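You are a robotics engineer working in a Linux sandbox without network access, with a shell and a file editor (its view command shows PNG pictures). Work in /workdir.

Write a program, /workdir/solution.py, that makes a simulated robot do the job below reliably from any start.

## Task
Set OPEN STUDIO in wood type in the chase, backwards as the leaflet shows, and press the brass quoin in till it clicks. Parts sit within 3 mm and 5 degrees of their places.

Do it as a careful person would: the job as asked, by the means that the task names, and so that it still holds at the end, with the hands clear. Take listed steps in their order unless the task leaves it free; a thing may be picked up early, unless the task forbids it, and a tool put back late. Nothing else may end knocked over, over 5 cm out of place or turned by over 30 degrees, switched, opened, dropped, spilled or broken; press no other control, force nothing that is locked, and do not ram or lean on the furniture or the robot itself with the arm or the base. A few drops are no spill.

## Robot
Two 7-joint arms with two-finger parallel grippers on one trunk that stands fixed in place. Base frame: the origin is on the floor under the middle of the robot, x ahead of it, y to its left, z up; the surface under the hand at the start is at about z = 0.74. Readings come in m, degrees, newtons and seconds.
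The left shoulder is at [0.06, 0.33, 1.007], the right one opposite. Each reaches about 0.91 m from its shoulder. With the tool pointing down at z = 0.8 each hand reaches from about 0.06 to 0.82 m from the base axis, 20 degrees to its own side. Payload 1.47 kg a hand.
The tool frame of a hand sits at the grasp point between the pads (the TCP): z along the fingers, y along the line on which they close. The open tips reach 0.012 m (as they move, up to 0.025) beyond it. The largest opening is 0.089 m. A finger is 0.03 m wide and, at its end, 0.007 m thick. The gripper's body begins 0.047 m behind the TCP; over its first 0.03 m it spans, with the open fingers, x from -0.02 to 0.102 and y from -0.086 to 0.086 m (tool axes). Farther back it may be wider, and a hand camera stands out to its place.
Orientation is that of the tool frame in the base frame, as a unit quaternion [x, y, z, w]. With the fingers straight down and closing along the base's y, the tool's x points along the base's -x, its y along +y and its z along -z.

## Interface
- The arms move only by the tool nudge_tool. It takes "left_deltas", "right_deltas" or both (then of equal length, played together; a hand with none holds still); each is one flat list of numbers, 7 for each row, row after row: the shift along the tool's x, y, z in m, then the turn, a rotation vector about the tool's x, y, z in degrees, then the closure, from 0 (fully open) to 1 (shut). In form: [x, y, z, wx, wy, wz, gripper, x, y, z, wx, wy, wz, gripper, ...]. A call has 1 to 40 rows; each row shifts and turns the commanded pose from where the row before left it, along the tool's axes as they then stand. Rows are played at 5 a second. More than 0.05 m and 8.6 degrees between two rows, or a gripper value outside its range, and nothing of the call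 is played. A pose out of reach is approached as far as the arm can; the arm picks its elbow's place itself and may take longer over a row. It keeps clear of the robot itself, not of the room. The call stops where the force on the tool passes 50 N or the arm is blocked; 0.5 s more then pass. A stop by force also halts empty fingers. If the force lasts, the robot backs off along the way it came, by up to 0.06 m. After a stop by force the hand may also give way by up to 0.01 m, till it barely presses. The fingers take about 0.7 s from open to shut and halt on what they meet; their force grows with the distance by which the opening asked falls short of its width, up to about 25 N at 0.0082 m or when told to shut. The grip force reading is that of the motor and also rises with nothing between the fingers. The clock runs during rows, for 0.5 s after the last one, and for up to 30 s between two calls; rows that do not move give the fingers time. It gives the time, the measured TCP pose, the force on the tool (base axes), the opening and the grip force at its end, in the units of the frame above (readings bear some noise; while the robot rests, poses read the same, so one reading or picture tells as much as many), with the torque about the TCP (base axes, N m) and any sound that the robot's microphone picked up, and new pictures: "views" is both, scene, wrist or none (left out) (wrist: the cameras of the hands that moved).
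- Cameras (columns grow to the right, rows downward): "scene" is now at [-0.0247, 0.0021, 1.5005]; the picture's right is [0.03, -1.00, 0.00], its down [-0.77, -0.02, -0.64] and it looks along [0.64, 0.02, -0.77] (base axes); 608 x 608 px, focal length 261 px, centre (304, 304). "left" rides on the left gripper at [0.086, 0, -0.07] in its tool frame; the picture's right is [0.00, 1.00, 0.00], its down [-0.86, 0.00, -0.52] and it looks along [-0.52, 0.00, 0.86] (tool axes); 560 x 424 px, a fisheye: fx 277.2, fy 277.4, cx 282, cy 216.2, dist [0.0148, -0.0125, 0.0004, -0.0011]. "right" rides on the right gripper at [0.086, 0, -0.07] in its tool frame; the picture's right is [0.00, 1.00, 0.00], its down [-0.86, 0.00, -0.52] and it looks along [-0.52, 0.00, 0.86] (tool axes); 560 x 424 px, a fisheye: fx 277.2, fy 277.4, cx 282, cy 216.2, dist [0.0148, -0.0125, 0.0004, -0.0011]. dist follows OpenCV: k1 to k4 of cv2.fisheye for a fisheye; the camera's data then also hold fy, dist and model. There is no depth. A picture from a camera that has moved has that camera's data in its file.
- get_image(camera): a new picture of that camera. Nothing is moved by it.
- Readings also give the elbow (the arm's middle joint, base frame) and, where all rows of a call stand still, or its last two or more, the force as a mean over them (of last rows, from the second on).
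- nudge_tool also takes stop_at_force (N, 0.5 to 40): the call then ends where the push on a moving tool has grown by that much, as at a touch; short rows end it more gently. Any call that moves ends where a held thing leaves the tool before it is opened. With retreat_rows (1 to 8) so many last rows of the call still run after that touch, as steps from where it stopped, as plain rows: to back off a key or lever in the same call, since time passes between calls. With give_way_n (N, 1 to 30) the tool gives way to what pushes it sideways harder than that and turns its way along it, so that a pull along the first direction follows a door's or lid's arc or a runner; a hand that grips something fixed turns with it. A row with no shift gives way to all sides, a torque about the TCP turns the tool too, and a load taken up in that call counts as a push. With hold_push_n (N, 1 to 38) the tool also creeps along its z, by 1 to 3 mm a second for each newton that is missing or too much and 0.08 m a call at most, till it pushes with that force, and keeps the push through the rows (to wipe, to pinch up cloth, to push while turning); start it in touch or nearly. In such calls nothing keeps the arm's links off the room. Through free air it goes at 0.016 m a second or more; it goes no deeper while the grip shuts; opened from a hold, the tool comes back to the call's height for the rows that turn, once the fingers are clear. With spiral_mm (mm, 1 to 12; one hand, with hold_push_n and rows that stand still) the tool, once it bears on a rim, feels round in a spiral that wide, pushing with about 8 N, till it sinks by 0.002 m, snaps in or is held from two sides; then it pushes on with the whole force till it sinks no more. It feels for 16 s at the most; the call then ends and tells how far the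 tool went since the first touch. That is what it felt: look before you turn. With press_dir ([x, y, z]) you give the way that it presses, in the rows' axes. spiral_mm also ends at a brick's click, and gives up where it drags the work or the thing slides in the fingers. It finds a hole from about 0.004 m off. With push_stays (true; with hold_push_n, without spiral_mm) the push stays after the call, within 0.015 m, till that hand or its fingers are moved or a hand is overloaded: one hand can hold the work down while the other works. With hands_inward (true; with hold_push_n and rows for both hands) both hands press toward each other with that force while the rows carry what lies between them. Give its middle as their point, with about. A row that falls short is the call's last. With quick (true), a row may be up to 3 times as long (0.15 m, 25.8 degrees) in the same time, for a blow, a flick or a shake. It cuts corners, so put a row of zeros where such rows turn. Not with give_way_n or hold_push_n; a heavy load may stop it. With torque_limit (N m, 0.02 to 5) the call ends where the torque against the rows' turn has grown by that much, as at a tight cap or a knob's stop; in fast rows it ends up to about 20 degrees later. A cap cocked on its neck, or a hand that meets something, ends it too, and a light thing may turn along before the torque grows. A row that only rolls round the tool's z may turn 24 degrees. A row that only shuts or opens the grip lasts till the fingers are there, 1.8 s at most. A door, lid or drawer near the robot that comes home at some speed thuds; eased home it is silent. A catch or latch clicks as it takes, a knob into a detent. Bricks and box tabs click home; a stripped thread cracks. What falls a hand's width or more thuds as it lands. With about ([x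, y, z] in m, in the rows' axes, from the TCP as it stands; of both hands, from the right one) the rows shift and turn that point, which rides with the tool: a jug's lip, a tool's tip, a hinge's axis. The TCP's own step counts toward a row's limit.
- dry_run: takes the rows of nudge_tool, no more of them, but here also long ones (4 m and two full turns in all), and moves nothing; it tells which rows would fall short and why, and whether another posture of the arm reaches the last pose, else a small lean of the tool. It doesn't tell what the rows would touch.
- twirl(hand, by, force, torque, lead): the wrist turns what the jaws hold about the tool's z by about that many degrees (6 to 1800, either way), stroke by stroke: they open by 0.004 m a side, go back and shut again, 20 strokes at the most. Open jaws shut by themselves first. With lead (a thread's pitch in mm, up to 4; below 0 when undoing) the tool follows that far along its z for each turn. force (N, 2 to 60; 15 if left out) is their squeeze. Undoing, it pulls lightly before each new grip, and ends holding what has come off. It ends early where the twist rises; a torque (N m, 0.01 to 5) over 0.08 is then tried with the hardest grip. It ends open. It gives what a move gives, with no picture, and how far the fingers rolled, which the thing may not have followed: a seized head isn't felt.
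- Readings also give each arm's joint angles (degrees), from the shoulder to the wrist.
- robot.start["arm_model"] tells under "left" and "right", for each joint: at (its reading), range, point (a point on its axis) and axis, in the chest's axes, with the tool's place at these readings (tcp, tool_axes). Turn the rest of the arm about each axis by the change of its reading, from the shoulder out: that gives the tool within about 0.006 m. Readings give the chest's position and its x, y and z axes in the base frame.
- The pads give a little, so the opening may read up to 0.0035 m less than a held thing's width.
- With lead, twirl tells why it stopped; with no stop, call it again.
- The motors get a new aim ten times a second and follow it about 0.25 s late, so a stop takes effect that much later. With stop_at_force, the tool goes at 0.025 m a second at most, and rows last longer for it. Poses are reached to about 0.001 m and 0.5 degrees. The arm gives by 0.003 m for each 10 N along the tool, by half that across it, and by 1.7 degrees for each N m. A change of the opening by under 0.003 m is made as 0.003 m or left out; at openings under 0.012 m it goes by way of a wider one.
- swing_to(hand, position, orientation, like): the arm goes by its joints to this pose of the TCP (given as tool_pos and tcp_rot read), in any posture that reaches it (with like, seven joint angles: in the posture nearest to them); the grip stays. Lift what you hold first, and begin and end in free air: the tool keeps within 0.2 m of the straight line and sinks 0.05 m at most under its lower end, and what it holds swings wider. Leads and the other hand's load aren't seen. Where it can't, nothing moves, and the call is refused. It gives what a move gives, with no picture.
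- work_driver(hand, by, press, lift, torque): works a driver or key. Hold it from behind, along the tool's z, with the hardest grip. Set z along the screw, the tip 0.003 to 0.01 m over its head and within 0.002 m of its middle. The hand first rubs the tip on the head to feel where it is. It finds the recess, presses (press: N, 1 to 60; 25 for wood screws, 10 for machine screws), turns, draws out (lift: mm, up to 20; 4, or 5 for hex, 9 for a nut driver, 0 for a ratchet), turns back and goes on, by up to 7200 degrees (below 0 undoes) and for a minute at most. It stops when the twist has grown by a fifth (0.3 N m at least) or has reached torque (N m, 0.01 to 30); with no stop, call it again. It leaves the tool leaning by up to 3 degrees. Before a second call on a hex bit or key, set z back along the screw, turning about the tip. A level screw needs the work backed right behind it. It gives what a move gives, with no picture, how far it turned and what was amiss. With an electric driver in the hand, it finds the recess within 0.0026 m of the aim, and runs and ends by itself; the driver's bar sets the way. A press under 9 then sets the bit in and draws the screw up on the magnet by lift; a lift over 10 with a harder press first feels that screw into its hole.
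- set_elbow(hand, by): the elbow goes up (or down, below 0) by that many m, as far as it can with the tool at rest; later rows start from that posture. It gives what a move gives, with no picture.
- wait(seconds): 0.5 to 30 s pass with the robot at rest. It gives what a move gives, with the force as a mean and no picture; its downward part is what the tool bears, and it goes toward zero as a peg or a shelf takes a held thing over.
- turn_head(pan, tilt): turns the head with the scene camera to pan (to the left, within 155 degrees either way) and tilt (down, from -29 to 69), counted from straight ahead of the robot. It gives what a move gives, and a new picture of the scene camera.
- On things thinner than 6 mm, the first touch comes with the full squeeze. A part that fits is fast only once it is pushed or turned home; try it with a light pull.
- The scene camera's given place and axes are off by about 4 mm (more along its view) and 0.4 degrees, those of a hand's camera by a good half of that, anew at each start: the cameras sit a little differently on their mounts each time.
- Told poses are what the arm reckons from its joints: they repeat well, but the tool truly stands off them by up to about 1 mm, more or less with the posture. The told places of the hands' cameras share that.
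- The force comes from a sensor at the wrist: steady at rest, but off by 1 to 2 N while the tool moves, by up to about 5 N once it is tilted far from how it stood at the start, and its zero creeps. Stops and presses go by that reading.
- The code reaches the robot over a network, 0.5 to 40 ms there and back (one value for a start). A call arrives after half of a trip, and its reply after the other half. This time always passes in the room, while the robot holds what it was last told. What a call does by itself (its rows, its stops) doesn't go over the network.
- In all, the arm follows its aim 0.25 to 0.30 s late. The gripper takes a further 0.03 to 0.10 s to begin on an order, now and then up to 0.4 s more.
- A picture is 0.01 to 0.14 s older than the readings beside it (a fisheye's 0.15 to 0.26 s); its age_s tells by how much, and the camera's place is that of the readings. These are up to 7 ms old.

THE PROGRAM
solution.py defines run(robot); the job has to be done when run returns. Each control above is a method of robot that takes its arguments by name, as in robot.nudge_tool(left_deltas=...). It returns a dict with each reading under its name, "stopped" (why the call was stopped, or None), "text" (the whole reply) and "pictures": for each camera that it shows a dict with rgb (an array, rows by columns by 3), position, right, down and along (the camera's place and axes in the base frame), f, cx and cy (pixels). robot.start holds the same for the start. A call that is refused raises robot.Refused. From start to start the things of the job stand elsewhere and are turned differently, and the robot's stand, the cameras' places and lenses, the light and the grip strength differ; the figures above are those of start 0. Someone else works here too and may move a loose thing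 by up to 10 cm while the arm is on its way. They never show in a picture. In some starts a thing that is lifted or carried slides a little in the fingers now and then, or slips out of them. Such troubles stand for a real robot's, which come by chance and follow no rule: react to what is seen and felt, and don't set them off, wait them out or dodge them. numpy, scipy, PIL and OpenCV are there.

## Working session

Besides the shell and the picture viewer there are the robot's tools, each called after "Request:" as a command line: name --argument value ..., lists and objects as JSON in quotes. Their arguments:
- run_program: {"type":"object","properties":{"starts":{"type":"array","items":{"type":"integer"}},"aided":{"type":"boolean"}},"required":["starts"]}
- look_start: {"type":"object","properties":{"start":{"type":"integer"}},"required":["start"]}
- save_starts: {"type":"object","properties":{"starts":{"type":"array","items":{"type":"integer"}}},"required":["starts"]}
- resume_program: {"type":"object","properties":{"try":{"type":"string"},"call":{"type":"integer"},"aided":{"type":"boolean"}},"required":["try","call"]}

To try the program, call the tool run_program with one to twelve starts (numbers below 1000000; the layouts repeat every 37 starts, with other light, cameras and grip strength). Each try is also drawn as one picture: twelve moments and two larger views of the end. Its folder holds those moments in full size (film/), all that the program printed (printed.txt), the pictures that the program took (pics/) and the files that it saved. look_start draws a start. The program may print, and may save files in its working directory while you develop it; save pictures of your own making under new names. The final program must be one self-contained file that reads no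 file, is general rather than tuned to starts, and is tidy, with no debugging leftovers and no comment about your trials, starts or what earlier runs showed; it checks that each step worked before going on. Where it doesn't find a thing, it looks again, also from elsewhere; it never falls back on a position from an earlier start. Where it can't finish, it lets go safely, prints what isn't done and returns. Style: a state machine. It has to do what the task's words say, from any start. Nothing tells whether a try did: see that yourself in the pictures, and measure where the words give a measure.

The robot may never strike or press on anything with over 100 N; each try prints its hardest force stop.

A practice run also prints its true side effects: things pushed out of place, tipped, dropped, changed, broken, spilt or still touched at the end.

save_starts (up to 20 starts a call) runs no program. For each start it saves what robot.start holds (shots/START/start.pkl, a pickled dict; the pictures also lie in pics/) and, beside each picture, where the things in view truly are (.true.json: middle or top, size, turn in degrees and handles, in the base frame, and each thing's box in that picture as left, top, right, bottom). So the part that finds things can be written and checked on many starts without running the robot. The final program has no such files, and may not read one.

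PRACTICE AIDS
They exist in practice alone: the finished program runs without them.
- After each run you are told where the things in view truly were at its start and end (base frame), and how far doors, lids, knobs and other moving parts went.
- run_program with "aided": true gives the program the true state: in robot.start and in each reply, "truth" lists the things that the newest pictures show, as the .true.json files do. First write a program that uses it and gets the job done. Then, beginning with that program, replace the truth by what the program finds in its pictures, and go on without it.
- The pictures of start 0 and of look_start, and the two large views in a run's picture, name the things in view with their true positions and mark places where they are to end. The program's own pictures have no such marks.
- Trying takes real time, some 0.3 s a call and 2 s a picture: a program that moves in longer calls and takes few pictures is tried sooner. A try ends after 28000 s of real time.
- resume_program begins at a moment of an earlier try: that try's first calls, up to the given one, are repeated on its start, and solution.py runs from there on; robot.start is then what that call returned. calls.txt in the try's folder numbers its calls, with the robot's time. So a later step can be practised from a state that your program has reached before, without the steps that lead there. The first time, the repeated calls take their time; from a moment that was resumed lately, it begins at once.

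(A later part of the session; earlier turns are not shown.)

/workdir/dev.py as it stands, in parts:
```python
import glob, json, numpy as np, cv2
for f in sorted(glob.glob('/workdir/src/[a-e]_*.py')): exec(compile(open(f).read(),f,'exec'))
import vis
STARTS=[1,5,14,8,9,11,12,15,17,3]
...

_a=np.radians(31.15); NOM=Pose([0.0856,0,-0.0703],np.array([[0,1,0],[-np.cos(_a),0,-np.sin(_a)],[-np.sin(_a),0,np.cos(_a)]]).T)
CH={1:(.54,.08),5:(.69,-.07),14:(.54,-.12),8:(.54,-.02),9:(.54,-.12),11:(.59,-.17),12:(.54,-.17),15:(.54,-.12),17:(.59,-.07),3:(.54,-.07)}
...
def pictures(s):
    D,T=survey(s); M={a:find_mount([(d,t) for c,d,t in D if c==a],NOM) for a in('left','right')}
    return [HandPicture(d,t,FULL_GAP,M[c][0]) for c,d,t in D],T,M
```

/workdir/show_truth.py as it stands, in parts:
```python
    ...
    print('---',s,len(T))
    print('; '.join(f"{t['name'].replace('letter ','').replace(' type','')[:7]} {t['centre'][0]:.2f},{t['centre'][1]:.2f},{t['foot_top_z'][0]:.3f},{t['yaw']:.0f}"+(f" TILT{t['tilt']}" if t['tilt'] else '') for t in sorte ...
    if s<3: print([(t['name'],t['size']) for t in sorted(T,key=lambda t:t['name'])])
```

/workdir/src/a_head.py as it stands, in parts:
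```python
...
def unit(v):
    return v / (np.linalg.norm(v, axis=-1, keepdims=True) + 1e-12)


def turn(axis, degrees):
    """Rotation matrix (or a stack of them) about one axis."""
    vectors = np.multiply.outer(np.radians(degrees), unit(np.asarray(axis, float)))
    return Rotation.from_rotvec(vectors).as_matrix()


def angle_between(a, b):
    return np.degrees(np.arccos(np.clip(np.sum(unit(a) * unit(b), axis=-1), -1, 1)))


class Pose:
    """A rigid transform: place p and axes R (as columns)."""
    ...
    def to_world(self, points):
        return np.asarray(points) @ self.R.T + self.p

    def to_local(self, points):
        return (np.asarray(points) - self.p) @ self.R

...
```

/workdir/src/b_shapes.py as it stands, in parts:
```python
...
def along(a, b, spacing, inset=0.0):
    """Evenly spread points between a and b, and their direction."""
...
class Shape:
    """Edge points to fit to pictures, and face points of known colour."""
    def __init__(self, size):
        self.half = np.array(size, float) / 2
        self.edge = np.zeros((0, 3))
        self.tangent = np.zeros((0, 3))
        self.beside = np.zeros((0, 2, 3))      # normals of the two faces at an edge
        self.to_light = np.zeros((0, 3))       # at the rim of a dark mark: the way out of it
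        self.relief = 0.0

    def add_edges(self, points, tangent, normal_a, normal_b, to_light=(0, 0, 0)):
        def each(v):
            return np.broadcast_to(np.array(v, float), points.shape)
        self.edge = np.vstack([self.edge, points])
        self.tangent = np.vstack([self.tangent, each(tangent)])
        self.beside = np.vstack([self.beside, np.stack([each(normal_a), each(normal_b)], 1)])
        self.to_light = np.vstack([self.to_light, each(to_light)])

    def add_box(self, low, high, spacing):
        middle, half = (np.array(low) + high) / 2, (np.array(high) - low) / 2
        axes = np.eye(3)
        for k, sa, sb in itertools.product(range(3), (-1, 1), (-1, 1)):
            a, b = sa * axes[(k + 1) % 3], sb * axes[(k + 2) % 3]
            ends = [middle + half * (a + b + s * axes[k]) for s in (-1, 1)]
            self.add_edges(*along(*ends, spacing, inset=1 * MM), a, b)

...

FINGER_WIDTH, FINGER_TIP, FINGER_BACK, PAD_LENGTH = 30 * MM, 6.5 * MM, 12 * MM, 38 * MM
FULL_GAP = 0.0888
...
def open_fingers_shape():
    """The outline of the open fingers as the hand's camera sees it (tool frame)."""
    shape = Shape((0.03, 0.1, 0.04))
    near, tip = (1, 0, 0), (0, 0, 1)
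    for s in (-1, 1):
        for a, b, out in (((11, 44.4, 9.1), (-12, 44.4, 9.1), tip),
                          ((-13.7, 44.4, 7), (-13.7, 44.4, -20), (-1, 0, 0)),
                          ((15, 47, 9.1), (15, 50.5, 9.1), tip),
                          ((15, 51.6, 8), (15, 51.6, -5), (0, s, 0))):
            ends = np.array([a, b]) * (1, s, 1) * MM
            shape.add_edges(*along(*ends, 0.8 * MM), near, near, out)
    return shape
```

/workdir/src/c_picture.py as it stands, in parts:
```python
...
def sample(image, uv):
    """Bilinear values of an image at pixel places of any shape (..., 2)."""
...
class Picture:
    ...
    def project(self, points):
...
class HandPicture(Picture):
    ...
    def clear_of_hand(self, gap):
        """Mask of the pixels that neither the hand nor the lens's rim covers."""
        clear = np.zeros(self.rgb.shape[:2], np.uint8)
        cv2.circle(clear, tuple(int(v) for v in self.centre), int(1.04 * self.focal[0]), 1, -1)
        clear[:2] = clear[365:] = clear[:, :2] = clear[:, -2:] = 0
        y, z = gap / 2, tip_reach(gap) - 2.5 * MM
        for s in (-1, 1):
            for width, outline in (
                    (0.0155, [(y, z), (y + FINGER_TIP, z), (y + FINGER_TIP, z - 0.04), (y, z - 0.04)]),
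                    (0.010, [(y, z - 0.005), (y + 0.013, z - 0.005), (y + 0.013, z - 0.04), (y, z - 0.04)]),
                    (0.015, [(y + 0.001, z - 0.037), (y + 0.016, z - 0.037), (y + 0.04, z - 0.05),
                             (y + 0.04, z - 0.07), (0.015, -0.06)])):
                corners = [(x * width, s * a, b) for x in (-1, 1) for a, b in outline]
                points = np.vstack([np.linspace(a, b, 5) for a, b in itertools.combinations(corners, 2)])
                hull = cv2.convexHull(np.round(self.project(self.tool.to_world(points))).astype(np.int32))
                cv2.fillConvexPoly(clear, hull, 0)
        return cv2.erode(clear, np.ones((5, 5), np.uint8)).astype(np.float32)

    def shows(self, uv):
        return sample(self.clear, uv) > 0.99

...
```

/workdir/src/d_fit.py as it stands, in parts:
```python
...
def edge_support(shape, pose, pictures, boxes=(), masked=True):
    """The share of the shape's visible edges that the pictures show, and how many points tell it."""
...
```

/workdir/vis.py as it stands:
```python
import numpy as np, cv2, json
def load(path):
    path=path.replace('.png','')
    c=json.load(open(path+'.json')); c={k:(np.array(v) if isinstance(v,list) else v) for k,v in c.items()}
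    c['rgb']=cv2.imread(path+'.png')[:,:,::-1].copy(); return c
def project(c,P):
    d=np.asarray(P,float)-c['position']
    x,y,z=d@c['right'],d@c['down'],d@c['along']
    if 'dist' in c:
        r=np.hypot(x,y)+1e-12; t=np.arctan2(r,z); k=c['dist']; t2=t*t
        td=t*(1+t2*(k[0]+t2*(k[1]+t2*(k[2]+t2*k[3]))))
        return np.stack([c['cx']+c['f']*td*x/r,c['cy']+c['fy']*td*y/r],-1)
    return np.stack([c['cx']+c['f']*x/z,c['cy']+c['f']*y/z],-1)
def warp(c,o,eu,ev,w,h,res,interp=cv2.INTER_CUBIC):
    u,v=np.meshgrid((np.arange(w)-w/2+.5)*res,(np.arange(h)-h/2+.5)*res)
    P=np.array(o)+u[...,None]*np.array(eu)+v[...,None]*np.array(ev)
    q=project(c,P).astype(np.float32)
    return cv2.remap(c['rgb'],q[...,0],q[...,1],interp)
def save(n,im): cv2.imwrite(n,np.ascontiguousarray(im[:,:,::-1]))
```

View /tmp/a.png

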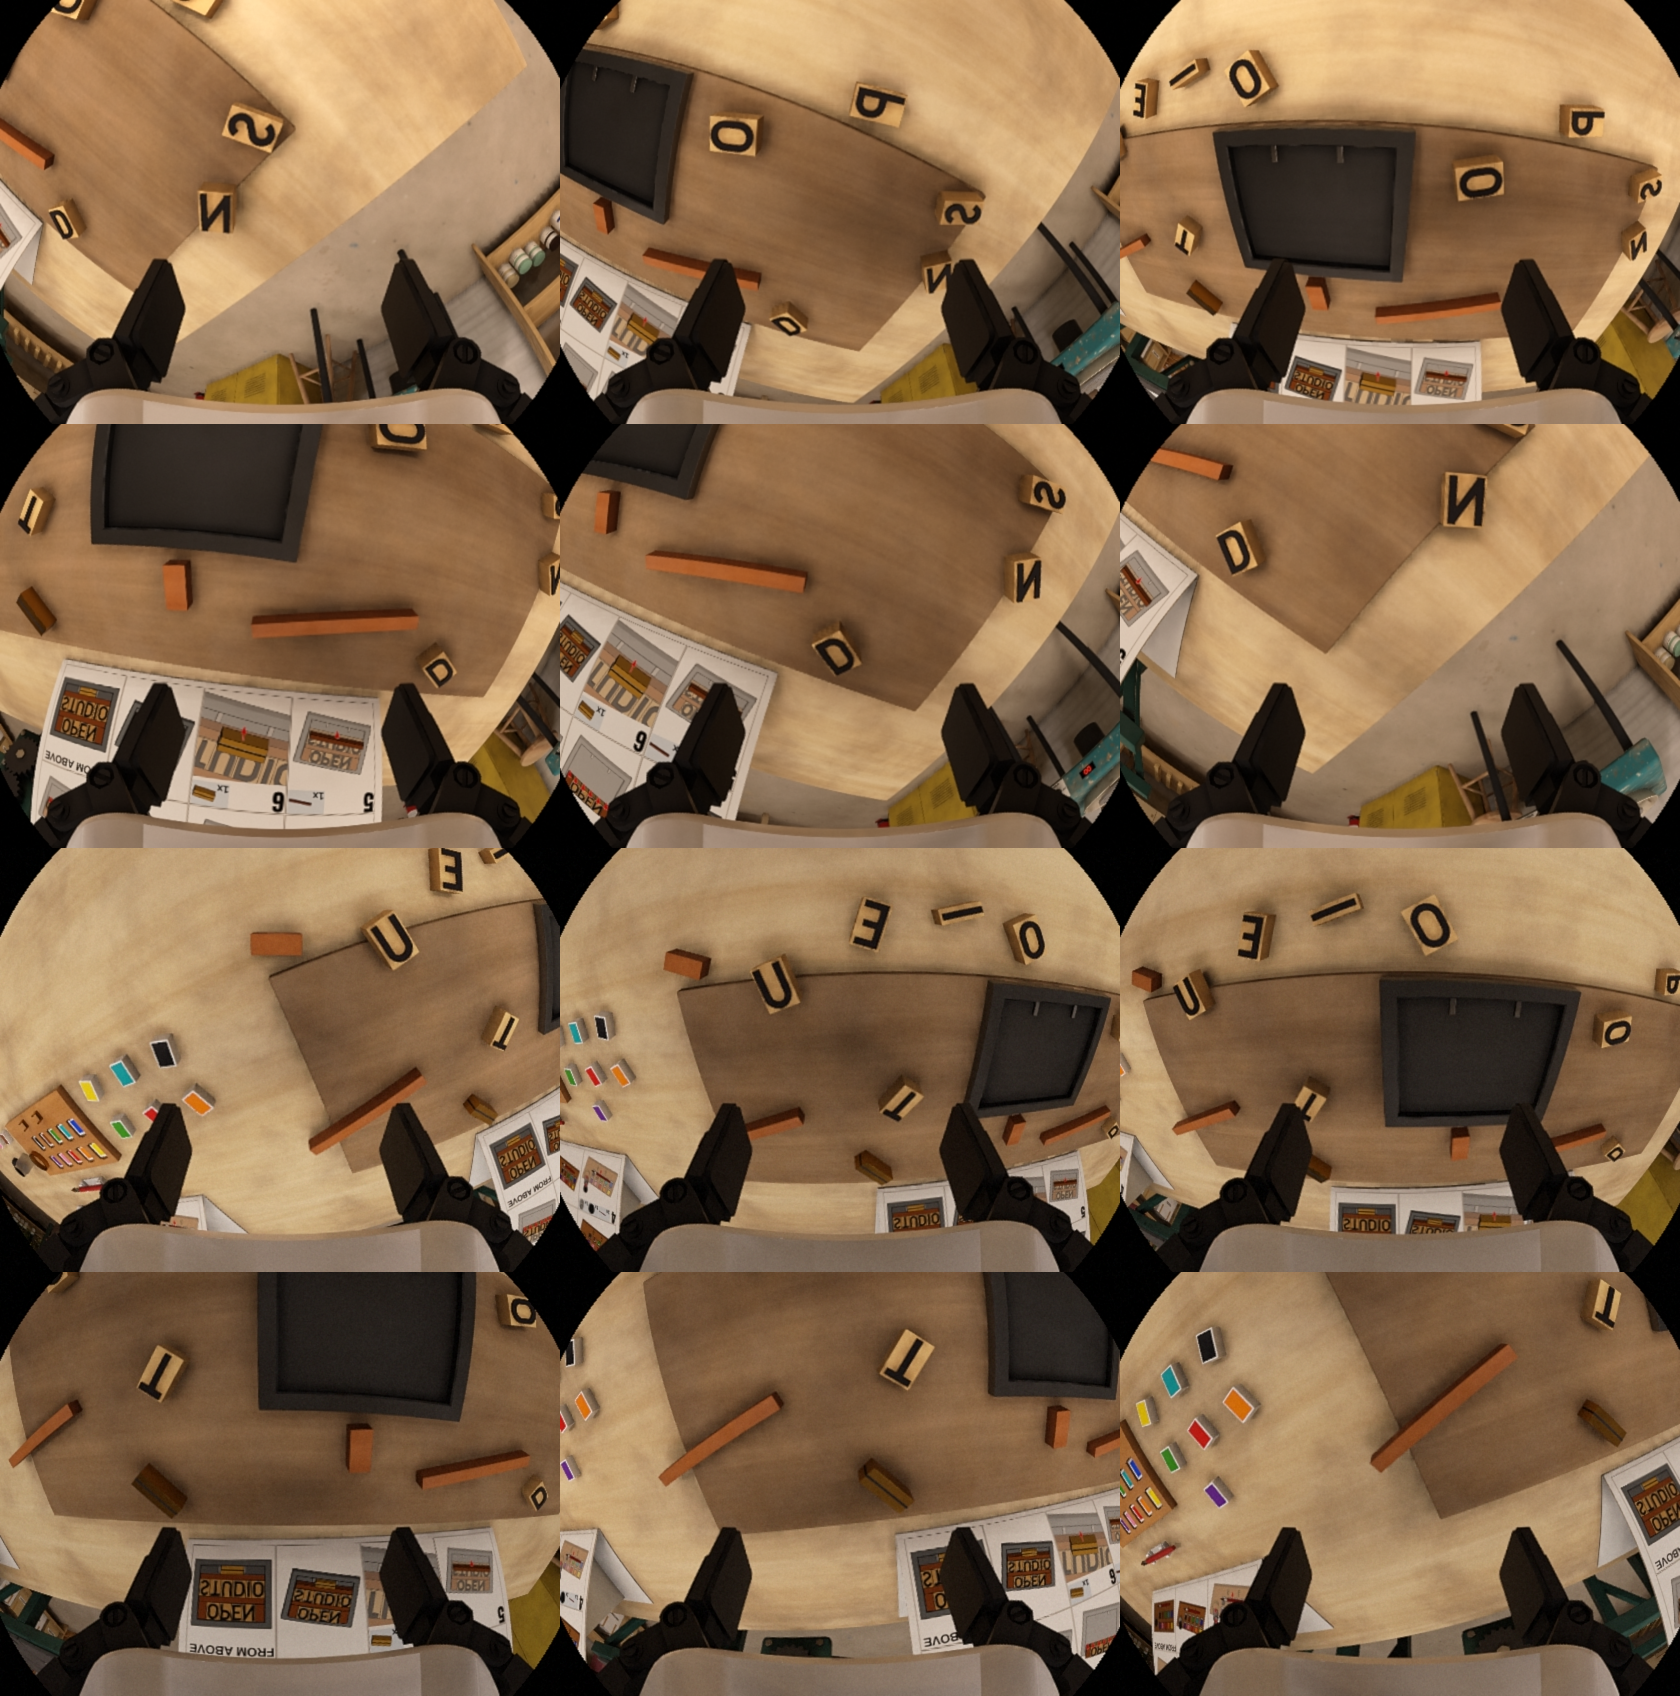

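```bash
cd /workdir && cat > /tmp/glyph.py <<'EOF'
import sys; sys.path.insert(0,'/workdir')
from dev import *
import pickle
res=0.2*MM
acc={}
u,v=np.meshgrid((np.arange(200)-99.5)*res,-(np.arange(250)-124.5)*res)
for s in STARTS:
    P,T,M=pictures(s)
    for t in T:
        if not t['name'].startswith('letter') or t['tilt']: continue
        L=t['name'][7].upper()
        z=t['foot_top_z'][0]; z=0.740 if z<0.746 else 0.752
        pose=Pose([*t['centre'][:2],z+0.0115],turn(UP,t['yaw']))
        sh=Shape(t['size']); h=sh.half
        sh.add_box(-h,h-(0,0,0.002),0.001)
        near=[p for p in P if np.linalg.norm(p.camera.p-pose.p)<0.30 and p.shows(p.project(pose.p[None]))[0]]
        if not near: continue
        p2=fit(sh,pose,near,(0.001,0.001,1e-5,.01,.01,1),(1.5,1,1))
        for p in near:
            ang=angle_between(p.camera.p-pose.p,UP)
            if ang>25: continue
            uv=p.project(p2.to_world(np.stack([u,v,0*u+0.011],-1)))
            if not p.shows(uv).all(): continue
            im=sample(p.rgb.astype(np.float32),uv).mean(2)
            inner=(abs(u)<h[0]-0.001)&(abs(v)<h[1]-0.001)
            lo,hi=np.percentile(im[inner],[10,85])
            acc.setdefault(L,[]).append((im-lo)/(hi-lo))
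avg={L:np.mean(a,0) for L,a in acc.items()}
print({L:len(a) for L,a in acc.items()})
pickle.dump(avg,open('/tmp/avg.pkl','wb'))
ims=[]
for L in 'OPENSTUDI':
    im=np.repeat(np.clip(avg[L]*220,0,255).astype(np.uint8)[...,None],3,2); im=cv2.resize(im,None,fx=2,fy=2)
    for k in range(-20,21,5):
        im[:,min(399,200+k*10)]=(255,0,0) if k==0 else (0,160,255); im[250+k*10,:]=(255,0,0) if k==0 else (0,160,255)
    ims.append(im)
ims.append(ims[0]*0)
vis.save('/tmp/a.png',np.vstack([np.hstack(ims[:5]),np.hstack(ims[5:])]))
EOF
python3 /tmp/glyph.py
```

```text
{'O': 14, 'P': 7, 'E': 9, 'N': 10, 'S': 7, 'T': 6, 'U': 7, 'I': 11, 'D': 6}
```

View /tmp/a.png

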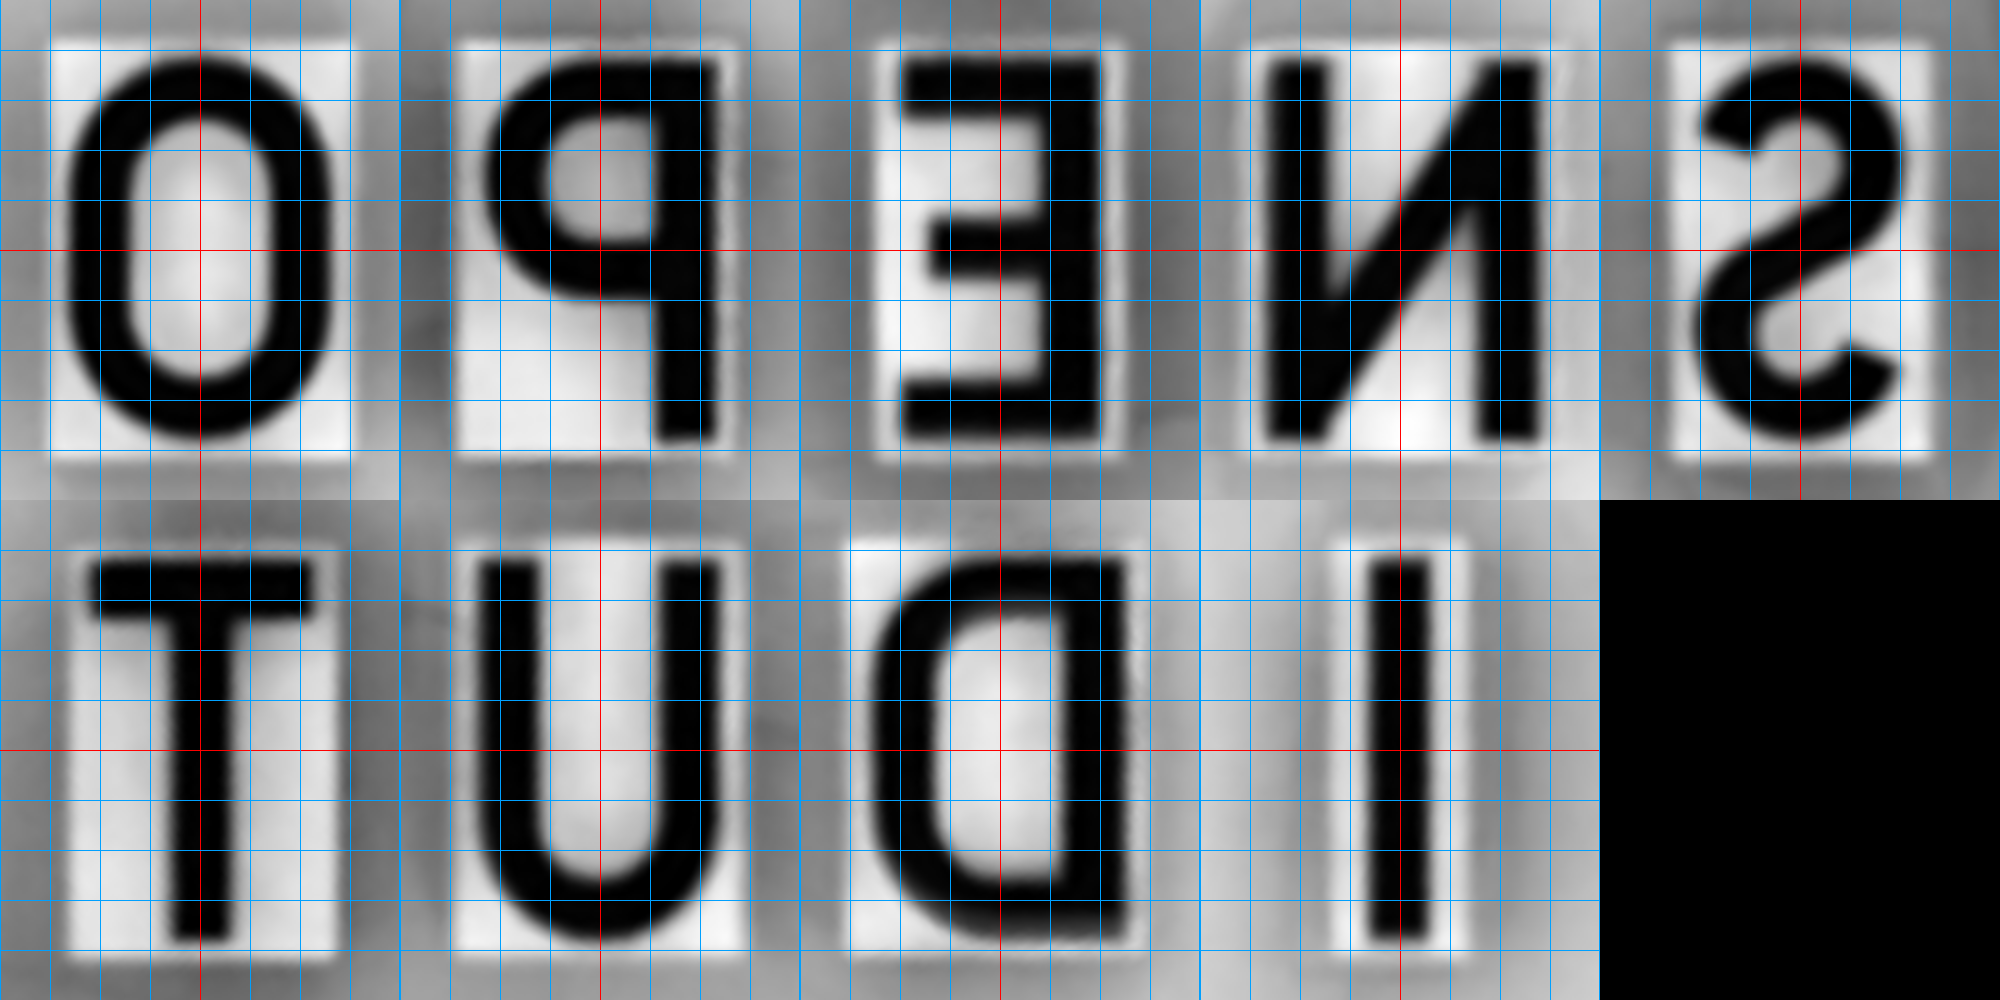

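```bash
cd /workdir && cat > /tmp/sides.py <<'EOF'
import sys; sys.path.insert(0,'/workdir')
from dev import *
res=0.3*MM
acc={}
u,v=np.meshgrid((np.arange(240)-119.5)*res,-(np.arange(120)-59.5)*res)
for s in STARTS:
    P,T,M=pictures(s)
    for t in T:
        n=t['name']
        if n.startswith('letter'): L='sym' if n[7] in 'osni' else 'asym'
        elif 'quoin' in n: L='quoin'
        elif 'spacer' in n: L='spacer'
        else: continue
        if t['tilt']: continue
        z=t['foot_top_z'][0]; z=0.740 if z<0.746 else 0.752
        pose=Pose([*t['centre'][:2],z+t['size'][2]/2],turn(UP,t['yaw']))
        sh=Shape(t['size']); h=sh.half
        sh.add_box(-h,h-(0,0,0.002 if n.startswith('letter') else 0),0.001)
        near=[p for p in P if np.linalg.norm(p.camera.p-pose.p)<0.33 and p.shows(p.project(pose.p[None]))[0]]
        if not near: continue
        p2=fit(sh,pose,near,(0.001,0.001,1e-5,.01,.01,1),(1.5,1,1))
        for p in near:
            e=unit(p2.to_local(p.camera.p))
            for k,(nn,uu,vv) in enumerate([((0,-1,0),(1,0,0),(0,0,1)),((0,1,0),(-1,0,0),(0,0,1)),((1,0,0),(0,1,0),(0,0,1)),((-1,0,0),(0,-1,0),(0,0,1)),((0,0,1),(1,0,0),(0,1,0))]):
                nn=np.array(nn)
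                if e@nn<(0.42 if k<4 else 0.9): continue
                uv=p.project(p2.to_world(nn*h+u[...,None]*uu+v[...,None]*vv))
                if not p.shows(uv).all(): continue
                acc.setdefault((L,k),[]).append(sample(p.rgb.astype(np.float32),uv))
print({k:len(a) for k,a in acc.items()})
im=np.vstack([np.hstack([np.mean(acc.get((L,k),[np.zeros((120,240,3))]),0) for k in range(5)]) for L in('sym','asym','quoin','spacer')])
vis.save('/tmp/a.png',cv2.resize(np.clip(im*1.4,0,255).astype(np.uint8),None,fx=1.5,fy=1.5))
EOF
python3 /tmp/sides.py
```

```text
{('sym', 3): 20, ('sym', 2): 18, ('sym', 4): 40, ('asym', 4): 34, ('asym', 1): 28, ('asym', 2): 28, ('sym', 1): 21, ('asym', 0): 25, ('asym', 3): 30, ('quoin', 0): 4, ('quoin', 2): 4, ('spacer', 3): 14, ('spacer', 0): 12, ('sym', 0): 14, ('spacer', 4): 17, ('quoin', 1): 5, ('spacer', 1): 10, ('spacer', 2): 6, ('quoin', 3): 7, ('quoin', 4): 5}
```

View /tmp/a.png

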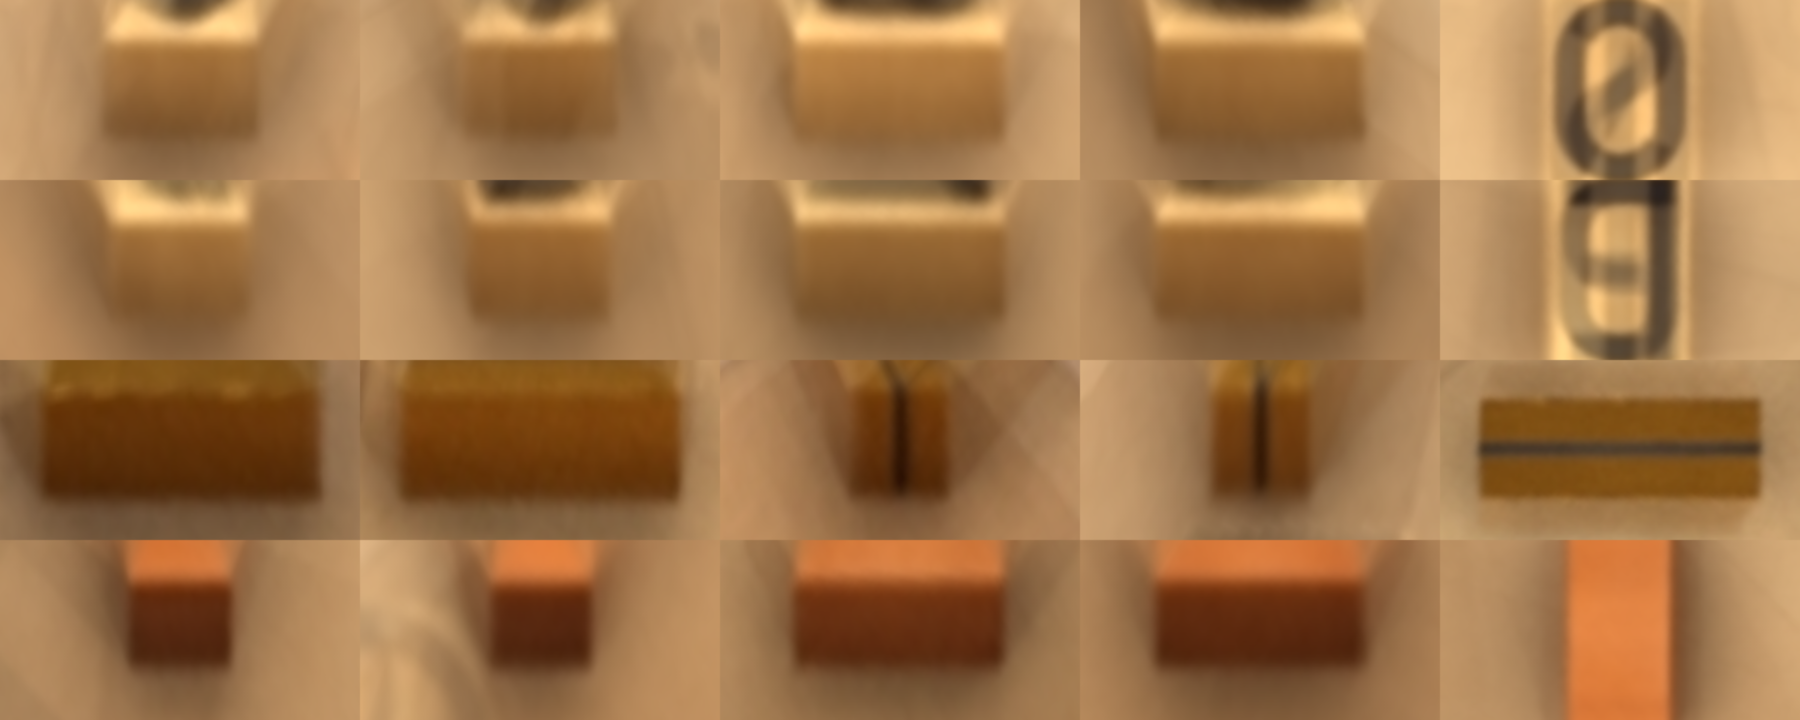

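```bash
cd /workdir && python3 - <<'EOF'
s=open('src/b_shapes.py').read()
i=s.index("FINGER_WIDTH, FINGER_TIP")
new='''def arc(x, y, radius, first, last):
    angles = np.radians(np.linspace(first, last, 16))
    return [(x + radius * np.cos(a), y + radius * np.sin(a)) for a in angles]


def glyph_strokes(letter):
    """Centre lines (mm) of a letter's strokes, mirrored as on the type's face."""
    hook = arc(0, 8.6, 7.6, 160, -55)
    return {
        'O': [arc(0, 6, 10.2, 0, 180) + arc(0, -6, 10.2, 180, 360) + [(10.2, 6)]],
        'P': [[(8.7, -19), (8.7, 19)], [(11.5, 16.2)] + arc(0.3, 7.2, 9, 90, 270) + [(8.7, -1.8)]],
        'E': [[(7.2, -19), (7.2, 19)], [(-10, 16.2), (10, 16.2)], [(-10, -16.2), (10, -16.2)], [(-6.8, 0), (10, 0)]],
        'N': [[(-10.7, -19), (-10.7, 19)], [(10.7, -19), (10.7, 19)], [(-10.5, -17.3), (10.5, 17.3)]],
        'S': [hook + [(-x, -y) for x, y in hook[::-1]]],
        'T': [[(-11, 16.2), (11, 16.2)], [(0, -19), (0, 19)]],
        'U': [[(-9.2, 19)] + arc(0, -7, 9.2, 180, 360) + [(9.2, 19)]],
        'D': [[(9.7, -19), (9.7, 19)],
              [(12.5, 16.2)] + arc(0.8, 5.7, 10.5, 90, 180) + arc(0.8, -5.7, 10.5, 180, 270) + [(12.5, -16.2)]],
        'I': [[(0, -19), (0, 19)]]}[letter]


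def glyph_depth(letter, points):
    """How far (mm) points of the face (mm) lie inside the glyph's ink; below 0 outside it."""
    canvas = np.zeros((500, 500), np.uint8)
    for stroke in np.array(s, float) if False else glyph_strokes(letter):
        line = np.array(stroke, float)
        aside = unit(np.gradient(line, axis=0))[:, ::-1] * (-2.8, 2.8)
        for k in range(len(line) - 1):
            quad = np.vstack([line[k:k + 2] + aside[k:k + 2], (line[k:k + 2] - aside[k:k + 2])[::-1]])
            cv2.fillConvexPoly(canvas, np.round(quad * 10 + 250).astype(np.int32), 1)
    inside, outside = (cv2.distanceTransform(c, cv2.DIST_L2, 5) for c in (canvas, 1 - canvas))
    return sample(cv2.GaussianBlur(inside - outside, (0, 0), 2), points * 10 + 250) / 10


'''
EOF
cat > /tmp/patch.py <<'EOF'
s=open('/workdir/src/b_shapes.py').read()
i=s.index("FINGER_WIDTH, FINGER_TIP")
new='''def arc(x, y, radius, first, last):
    angles = np.radians(np.linspace(first, last, 16))
    return [(x + radius * np.cos(a), y + radius * np.sin(a)) for a in angles]


def glyph_strokes(letter):
    """Centre lines (mm) of a letter's strokes, mirrored as on the type's face."""
    hook = arc(0, 8.6, 7.6, 160, -55)
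    return {
        'O': [arc(0, 6, 10.2, 0, 180) + arc(0, -6, 10.2, 180, 360) + arc(0, 6, 10.2, 0, 10)],
        'P': [[(8.7, -19), (8.7, 19)], [(11.5, 16.2)] + arc(0.3, 7.2, 9, 90, 270) + [(8.7, -1.8)]],
        'E': [[(7.2, -19), (7.2, 19)], [(-10, 16.2), (10, 16.2)], [(-6.8, 0), (10, 0)], [(-10, -16.2), (10, -16.2)]],
        'N': [[(-10.7, -19), (-10.7, 19)], [(10.7, -19), (10.7, 19)], [(-10.5, -17.3), (10.5, 17.3)]],
        'S': [hook + [(-x, -y) for x, y in hook[::-1]]],
        'T': [[(-11, 16.2), (11, 16.2)], [(0, -19), (0, 19)]],
        'U': [[(-9.2, 19)] + arc(0, -7, 9.2, 180, 360) + [(9.2, 19)]],
        'D': [[(9.7, -19), (9.7, 19)],
              [(12.5, 16.2)] + arc(0.8, 5.7, 10.5, 90, 180) + arc(0.8, -5.7, 10.5, 180, 270) + [(12.5, -16.2)]],
        'I': [[(0, -19), (0, 19)]]}[letter]


def glyph_mask(letter):
    """The ink of a letter, drawn at 10 px a millimetre about the middle of 500 px."""
    mask = np.zeros((500, 500), np.uint8)
    for stroke in glyph_strokes(letter):
        line = np.array(stroke, float)
        aside = unit(np.gradient(line, axis=0))[:, ::-1] * (-2.8, 2.8)
        for k in range(len(line) - 1):
            quad = np.vstack([(line + aside)[k:k + 2], (line - aside)[k:k + 2][::-1]])
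            cv2.fillConvexPoly(mask, np.round(quad * 10 + 250).astype(np.int32), 1)
    return mask


def letter_shape(letter, width, relief=2.5 * MM):
    shape = Shape((width, 42 * MM, 23 * MM))
    shape.relief = relief
    shape.add_box(-shape.half, shape.half - (0, 0, shape.relief), 1.5 * MM)
    for outline in cv2.findContours(glyph_mask(letter), cv2.RETR_LIST, cv2.CHAIN_APPROX_NONE)[0]:
        rim = np.column_stack([(outline[:, 0] - 250) * 0.1 * MM, np.full(len(outline), shape.half[2])])
        ahead, behind = unit(np.roll(rim, -10, 0) - rim), unit(rim - np.roll(rim, 10, 0))
        keep = (angle_between(ahead, behind) < 25) & (np.arange(len(rim)) % 14 == 0)
        way = unit(ahead + behind)[keep]
        shape.add_edges(rim[keep], way, UP, UP, np.cross(UP, way))
    return shape


def block_shape(size):
    shape = Shape(np.array(size) * MM)
    shape.add_box(-shape.half, shape.half, 1.5 * MM)
    return shape


def quoin_shape():
    """Two brass cheeks with a dark slit between them."""
    shape = block_shape((56, 20, 22))
    for s, side in itertools.product((-1, 1), repeat=2):
        (x, _, z), y = shape.half, side * 1.2 * MM
        shape.add_edges(*along((-x, y, s * z), (x, y, s * z), 1.5 * MM, MM), s * UP, s * UP, (0, side, 0))
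        shape.add_edges(*along((s * x, y, -z), (s * x, y, z), 1.5 * MM, MM), (s, 0, 0), (s, 0, 0), (0, side, 0))
    return shape


LETTER_WIDTHS = dict(O=31, P=28, E=25, N=32, S=26, T=27, U=29, D=30, I=14)
SHAPES = {letter: letter_shape(letter, width * MM) for letter, width in LETTER_WIDTHS.items()}
SHAPES.update(spacer=block_shape((20, 42, 18)), stick=block_shape((157, 14, 18)), quoin=quoin_shape())

'''
open('/workdir/src/b_shapes.py','w').write(s[:i]+new+s[i:])
EOF
python3 /tmp/patch.py
cat >> dev.py <<'EOF'
def kind(t):
    n=t['name']
    return n[7].upper() if n.startswith('letter') else 'quoin' if 'quoin' in n else 'spacer' if 'spacer' in n else 'stick' if 'stick' in n else None
def true_pose(t):
    z=t['foot_top_z'][0]; z=0.740 if z<0.746 else 0.752
    return Pose([*t['centre'][:2],z+t['size'][2]/2 if not t['tilt'] else t['centre'][2]],turn(UP,t['yaw']))
import functools
pictures=functools.lru_cache(3)(pictures)
EOF
cat > /tmp/acc.py <<'EOF'
import sys; sys.path.insert(0,'/workdir')
from dev import *
R={}
for s in STARTS:
    P,T,M=pictures(s)
    for t in T:
        k=kind(t)
        if not k or t['tilt']: continue
        pose=true_pose(t)
        near=[p for p in P if np.linalg.norm(p.camera.p-pose.p)<0.33 and p.shows(p.project(pose.p[None]))[0]]
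        if not near: continue
        for rel in ((1,1.5,2,2.5,3,3.5,4) if len(k)==1 else (0,)):
            sh=letter_shape(k,t['size'][0],rel*MM) if rel else SHAPES[k]
            q=fit(sh,pose,near,FREE,(2,1.5,1,1))
            R.setdefault((k if len(k)>1 else 'L',rel),[]).append([*(q.p-pose.p)*1000,(q.yaw-pose.yaw+180)%360-180,q.tilt,edge_support(sh,q,near)[0]*100,len(near)])
            if rel==2.5: R.setdefault((k,rel),[]).append(R['L',rel][-1])
for k,v in R.items(): print(k,len(v),np.mean(v,0),np.std(v,0))
EOF
python3 /tmp/acc.py
```

```text
('spacer', 0) 19 [-0.17  0.02  1.41 -0.13  0.79 83.69  3.63] [0.6  0.42 0.62 0.37 0.4  4.03 1.09]
('L', 1) 91 [ 0.02  0.03  0.24 -0.09  1.77 69.39  3.16] [0.64 0.5  0.56 0.52 0.98 4.21 0.98]
('L', 1.5) 91 [-0.02  0.05  0.56 -0.09  1.32 71.2   3.16] [0.63 0.46 0.55 0.5  0.83 4.2  0.98]
('L', 2) 91 [-0.04  0.07  0.87 -0.09  1.02 72.69  3.16] [0.63 0.44 0.55 0.5  0.68 4.27 0.98]
('L', 2.5) 91 [-0.06  0.08  1.16 -0.09  0.83 73.76  3.16] [0.62 0.43 0.55 0.49 0.57 4.4  0.98]
('O', 2.5) 18 [-0.14  0.15  1.25  0.02  0.72 73.63  3.22] [0.74 0.37 0.43 0.49 0.32 4.2  0.85]
('L', 3) 91 [-0.07  0.09  1.44 -0.08  0.75 74.19  3.16] [0.62 0.43 0.56 0.48 0.53 4.5  0.98]
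('L', 3.5) 91 [-0.08  0.1   1.71 -0.07  0.76 74.09  3.16] [0.63 0.43 0.57 0.49 0.51 4.6  0.98]
('L', 4) 91 [-0.1   0.11  2.   -0.07  0.83 73.43  3.16] [0.63 0.43 0.58 0.49 0.51 4.67 0.98]
('P', 2.5) 10 [-0.1   0.2   1.25 -0.29  0.7  73.18  3.3 ] [0.59 0.44 0.52 0.33 0.3  4.02 1.1 ]
('E', 2.5) 10 [-0.27 -0.1   1.16 -0.06  1.27 72.68  3.4 ] [0.45 0.43 0.34 0.42 0.87 4.23 0.92]
('N', 2.5) 8 [ 0.11  0.13  1.29 -0.56  0.72 69.64  3.25] [0.33 0.45 0.68 0.48 0.42 4.76 0.43]
('stick', 0) 17 [-0.24 -0.    1.31 -0.13  0.94 86.86  3.29] [0.42 0.48 1.24 0.31 0.56 5.14 0.89]
('S', 2.5) 8 [ 0.08  0.25  1.31  0.35  1.04 75.67  2.75] [0.71 0.51 0.38 0.61 0.29 3.35 0.83]
('T', 2.5) 10 [-0.09 -0.    1.2  -0.14  0.79 75.94  3.4 ] [0.67 0.2  0.74 0.4  0.32 3.96 1.11]
('U', 2.5) 9 [-0.13 -0.06  1.1  -0.09  0.72 74.04  3.11] [0.61 0.37 0.5  0.34 0.29 3.59 0.87]
('D', 2.5) 9 [ 0.12  0.13  0.91 -0.01  0.68 75.21  2.78] [0.59 0.54 0.47 0.4  0.34 3.33 1.23]
('I', 2.5) 9 [ 0.01  0.02  0.9  -0.12  0.89 73.7   3.11] [0.56 0.41 0.66 0.4  1.14 4.85 0.99]
('quoin', 0) 10 [-0.07  0.    0.73  0.1   0.62 64.55  2.8 ] [0.48 0.45 0.48 0.34 0.27 5.41 0.6 ]
```

```bash
cd /workdir && sed -i 's/def letter_shape(letter, width, relief=2.5 \* MM):/def letter_shape(letter, width):/; s/    shape.relief = relief/    shape.relief = 3 * MM/' src/b_shapes.py && cat > /tmp/acc.py <<'EOF'
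import sys; sys.path.insert(0,'/workdir')
from dev import *
import copy
def sub(sh,m):
    s=copy.copy(sh)
    for a in('edge','tangent','beside','to_light'): setattr(s,a,getattr(sh,a)[m])
    return s
R={}
for s in STARTS:
    P,T,M=pictures(s)
    for t in T:
        k=kind(t)
        if not k or t['tilt']: continue
        pose=true_pose(t)
        near=[p for p in P if np.linalg.norm(p.camera.p-pose.p)<0.33 and p.shows(p.project(pose.p[None]))[0]]
        if len(near)<3: continue
        sh=SHAPES[k]; z=sh.edge[:,2]; top=sh.half[2]-sh.relief
        for nm,m in (('glyph',z>top+1e-5),('top',abs(z-top)<1e-5),('bot',z<-sh.half[2]+1e-5)):
            if m.sum()<5: continue
            q=fit(sub(sh,m),pose,near,(.002,.002,.01,.01,.01,1),(2,1.5,1,1))
            R.setdefault((k if len(k)>1 else 'L',nm),[]).append([*(q.p-pose.p)*1000,edge_support(sub(sh,m),q,near)[0]*100])
            if nm=='glyph': R.setdefault((s,near[0] in P[:6]),[]).append([*(q.p-pose.p)*1000])
for k,v in R.items(): print(k,len(v),np.mean(v,0),np.std(v,0))
EOF
python3 /tmp/acc.py
```

```text
('spacer', 'top') 17 [-0.15 -0.01  1.25 86.32] [0.57 0.46 0.55 3.7 ]
('spacer', 'bot') 17 [ 0.02 -0.04  1.38 86.13] [0.82 0.55 0.74 8.6 ]
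('L', 'glyph') 69 [-0.07  0.15  1.58 80.86] [0.65 0.39 0.57 4.83]
(1, True) 5 [-0.02 -0.01  1.58] [0.3  0.27 0.38]
('L', 'top') 69 [-0.05  0.07  1.07 73.51] [0.7  0.43 0.82 8.7 ]
('L', 'bot') 69 [ 0.03  0.12  1.52 72.27] [ 0.72  0.55  1.19 13.42]
(1, False) 3 [-0.9  -0.04  1.88] [0.17 0.16 0.19]
('stick', 'top') 14 [-0.32  0.07  1.12 89.07] [0.28 0.38 0.51 3.58]
('stick', 'bot') 14 [-0.06 -0.04  1.61 89.05] [0.58 0.47 1.16 6.92]
('quoin', 'top') 7 [ 0.04 -0.06  0.41 57.14] [0.46 0.56 0.45 4.5 ]
('quoin', 'bot') 7 [-0.11  0.1   1.43 87.46] [0.32 0.5  0.71 6.44]
(5, False) 2 [-0.01  0.36  1.94] [0.12 0.02 0.19]
(5, True) 6 [0.32 0.15 1.65] [0.13 0.26 0.49]
(14, True) 4 [-0.4   0.44  2.08] [0.35 0.1  0.46]
(14, False) 2 [-0.08  0.08  1.68] [0.1  0.07 0.23]
(8, True) 6 [1.38 0.05 1.28] [0.27 0.65 0.42]
(8, False) 1 [ 0.72 -0.4   1.68] [0. 0. 0.]
(9, False) 4 [-0.08  0.25  1.52] [0.36 0.21 0.47]
(9, True) 3 [-0.2   0.26  1.36] [0.29 0.17 0.28]
(11, False) 3 [-0.84  0.34  1.7 ] [0.4 0.3 0.6]
(11, True) 3 [-0.98 -0.39  2.  ] [0.28 0.12 0.16]
(12, True) 5 [-0.17  0.15  2.03] [0.29 0.16 0.5 ]
(12, False) 1 [-0.75  0.45  2.16] [0. 0. 0.]
(15, True) 3 [-0.01  0.3   1.83] [0.04 0.18 0.01]
(15, False) 2 [ 0.03 -0.41  0.88] [0.08 0.31 0.04]
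(17, False) 2 [-1.06  0.26  2.47] [0.05 0.24 0.29]
(17, True) 5 [-0.47  0.22  1.26] [0.42 0.14 0.39]
(3, False) 2 [-0.02 -0.15  1.35] [0.01 0.1  0.28]
(3, True) 7 [0.21 0.41 0.85] [0.21 0.58 0.58]
```

```bash
cd /workdir && sed -i 's/9\.1)/10.5)/g; s/(-13.7, 44.4, 7), (-13.7, 44.4, -20)/(-13.7, 44.4, 8), (-13.7, 44.4, -19)/; s/(15, 51.6, 8), (15, 51.6, -5)/(15, 51.6, 9), (15, 51.6, -4)/' src/b_shapes.py && sed -i 's/tip_reach(gap) - 2.5 \* MM/tip_reach(gap) - 1 * MM/' src/c_picture.py && sed -i 's/NOM=Pose(\[0.0856,0,-0.0703\]/NOM=Pose([0.0856,0,-0.069]/' dev.py && cat > /tmp/col.py <<'EOF'
import sys; sys.path.insert(0,'/workdir')
from dev import *
import pickle
out=[]
for s in STARTS:
    P,T,M=pictures(s); cx,cy=CH[s]
    g=np.stack(np.meshgrid(np.arange(-0.07,0.2,0.01),np.arange(-0.38,0.38,0.01)),-1).reshape(-1,2); g=g[abs(g[:,1])>0.12]
    B=np.column_stack([g+(cx,cy),np.full(len(g),0.752)])
    g=np.stack(np.meshgrid(np.arange(-0.2,-0.11,0.01),np.arange(-0.38,0.38,0.01)),-1).reshape(-1,2)
    Tb=np.column_stack([g+(cx,cy),np.full(len(g),0.74)])
    def med(p,X):
        uv=p.project(X); m=p.shows(uv)
        return np.median(sample(p.smooth,uv[m]),0) if m.sum()>3 else None
    bs=[med(p,B) for p in P]; ts=[med(p,Tb) for p in P]
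    print(s,'L',*[bs[i].round() for i in(0,2,3,5)],ts[2].round(),'R',*[bs[i].round() for i in(6,8,9,11)],ts[8].round(), [round(p.grain,3) for p in(P[0],P[6])])
    for i,p in enumerate(P):
        def add(n,X):
            c=med(p,X)
            if c is not None: out.append((n,s,i,c,bs[i]))
        add('table',Tb); add('chase',np.array([[cx+a,cy+b,0.756] for a in(-.02,0,.02) for b in(-.02,0,.02)]))
        for t in T:
            k=kind(t)
            if not k or t['tilt']: continue
            pose=true_pose(t); sh=SHAPES[k]; h=sh.half
            if np.linalg.norm(p.camera.p-pose.p)>0.36: continue
            e=unit(pose.to_local(p.camera.p))
            r=np.random.uniform(-0.6,0.6,(30,3))*h
            nm='L' if len(k)==1 else 'red' if k!='quoin' else k
            for ax in(0,1):
                if abs(e[ax])>0.35:
                    X=r.copy(); X[:,ax]=np.sign(e[ax])*h[ax]; add(nm+' side',pose.to_world(X))
            X=r.copy(); X[:,2]=h[2]
            if nm=='L':
                X=np.random.uniform(-.9,.9,(200,3))*h; X[:,2]=h[2]-0.001; m=glyph_mask(k); d=sample(cv2.distanceTransform(m,cv2.DIST_L2,5)-cv2.distanceTransform(1-m,cv2.DIST_L2,5),X[:,:2]*1e4+250)
                add('ink',pose.to_world(X[d>15])); add('L top',pose.to_world(X[d<-20]))
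            else: add(nm+' top',pose.to_world(X))
pickle.dump(out,open('/tmp/col.pkl','wb'))
import collections
D=collections.defaultdict(list)
for n,s,i,c,b in out:
    f=np.log(c+8)-np.log(b+8); D[n].append([f.mean(),f[0]-f[1],f[1]-f[2]])
for n,v in D.items(): print(f'{n:12}',len(v),*[np.percentile(np.array(v)[:,k],[0,2,50,98,100]) for k in range(3)])
EOF
python3 /tmp/col.py
```

```text
1 L [166. 121.  79.] [147. 105.  68.] [138.  98.  63.] [146. 105.  68.] [226. 183. 128.] R [138. 101.  69.] [126.  92.  62.] [114.  82.  55.] [120.  87.  58.] [180. 146. 106.] [0.008, 0.01]
5 L [160. 122.  83.] [157. 118.  80.] [152. 115.  77.] [157. 120.  81.] [236. 201. 146.] R [140. 108.  76.] [125.  96.  66.] [123.  94.  65.] [124.  94.  65.] [182. 155. 114.] [0.011, 0.011]
14 L [141. 107.  72.] [127.  96.  65.] [130.  98.  66.] [136. 102.  68.] [206. 173. 122.] R [136. 102.  70.] [141. 107.  74.] [119.  90.  61.] [136. 102.  70.] [197. 163. 118.] [0.007, 0.01]
8 L [172. 129.  91.] [152. 114.  81.] [159. 120.  84.] [166. 124.  87.] [214. 181. 135.] R [172. 132.  92.] [155. 119.  84.] [144. 110.  76.] [150. 115.  79.] [221. 190. 139.] [0.008, 0.007]
9 L [162. 124.  85.] [133. 100.  67.] [141. 107.  72.] [149. 114.  77.] [187. 158. 114.] R [146. 106.  69.] [146. 106.  70.] [135.  98.  64.] [134.  97.  63.] [201. 162. 113.] [0.007, 0.01]
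11 L [175. 133.  93.] [146. 109.  75.] [162. 123.  85.] [165. 124.  86.] [206. 174. 127.] R [154. 126.  94.] [150. 124.  92.] [142. 116.  86.] [138. 114.  84.] [190. 173. 136.] [0.008, 0.01]
12 L [151. 116.  78.] [133. 102.  67.] [140. 106.  70.] [144. 110.  74.] [186. 158. 112.] R [127. 101.  69.] [140. 111.  76.] [135. 108.  73.] [130. 103.  69.] [190. 167. 122.] [0.011, 0.012]
15 L [112.  84.  56.] [103.  77.  51.] [111.  83.  55.] [111.  83.  55.] [152. 128.  91.] R [136. 109.  75.] [149. 119.  83.] [140. 111.  76.] [131. 104.  71.] [208. 185. 136.] [0.01, 0.008]
17 L [140. 114.  85.] [125. 101.  75.] [128. 102.  75.] [127. 102.  75.] [193. 174. 138.] R [118.  95.  71.] [116.  92.  69.] [118.  94.  70.] [122.  97.  72.] [177. 157. 123.] [0.009, 0.008]
3 L [154. 120.  80.] [121.  94.  62.] [135. 104.  68.] [130.  99.  66.] [194. 167. 121.] R [140. 103.  62.] [130.  94.  55.] [116.  84.  49.] [115.  83.  49.] [191. 153.  98.] [0.009, 0.007]
table        66 [0.05 0.3  0.44 0.57 0.61] [-0.14 -0.13 -0.11 -0.06  0.18] [-0.1  -0.1  -0.05 -0.03  0.02]
L side       308 [-0.96 -0.8  -0.37  0.02  0.18] [0.03 0.05 0.1  0.17 0.22] [0.15 0.17 0.24 0.35 0.41]
L top        332 [-0.21  0.07  0.31  0.47  0.49] [-0.13 -0.09 -0.04  0.    0.04] [-0.05  0.    0.07  0.12  0.16]
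ink          329 [-1.39 -1.34 -1.12 -0.62 -0.13] [-0.16 -0.13 -0.07  0.02  0.04] [-0.3  -0.28 -0.2  -0.    0.15]
chase        67 [-1.02 -0.95 -0.64 -0.12  0.01] [-0.21 -0.2  -0.16 -0.11 -0.1 ] [-0.35 -0.32 -0.24 -0.18 -0.17]
red side     164 [-1.39 -1.33 -1.02 -0.45 -0.28] [0.12 0.21 0.4  0.44 0.45] [0.05 0.12 0.3  0.41 0.43]
red top      160 [-0.3  -0.26 -0.1   0.04  0.11] [0.2  0.22 0.26 0.3  0.31] [0.12 0.17 0.27 0.32 0.34]
quoin side   42 [-1.24 -1.24 -1.03 -0.56 -0.45] [0.19 0.22 0.31 0.37 0.37] [0.37 0.42 0.68 0.9  0.93]
quoin top    37 [-0.96 -0.95 -0.66 -0.08  0.06] [0.06 0.06 0.13 0.2  0.2 ] [0.27 0.31 0.46 0.64 0.64]
```

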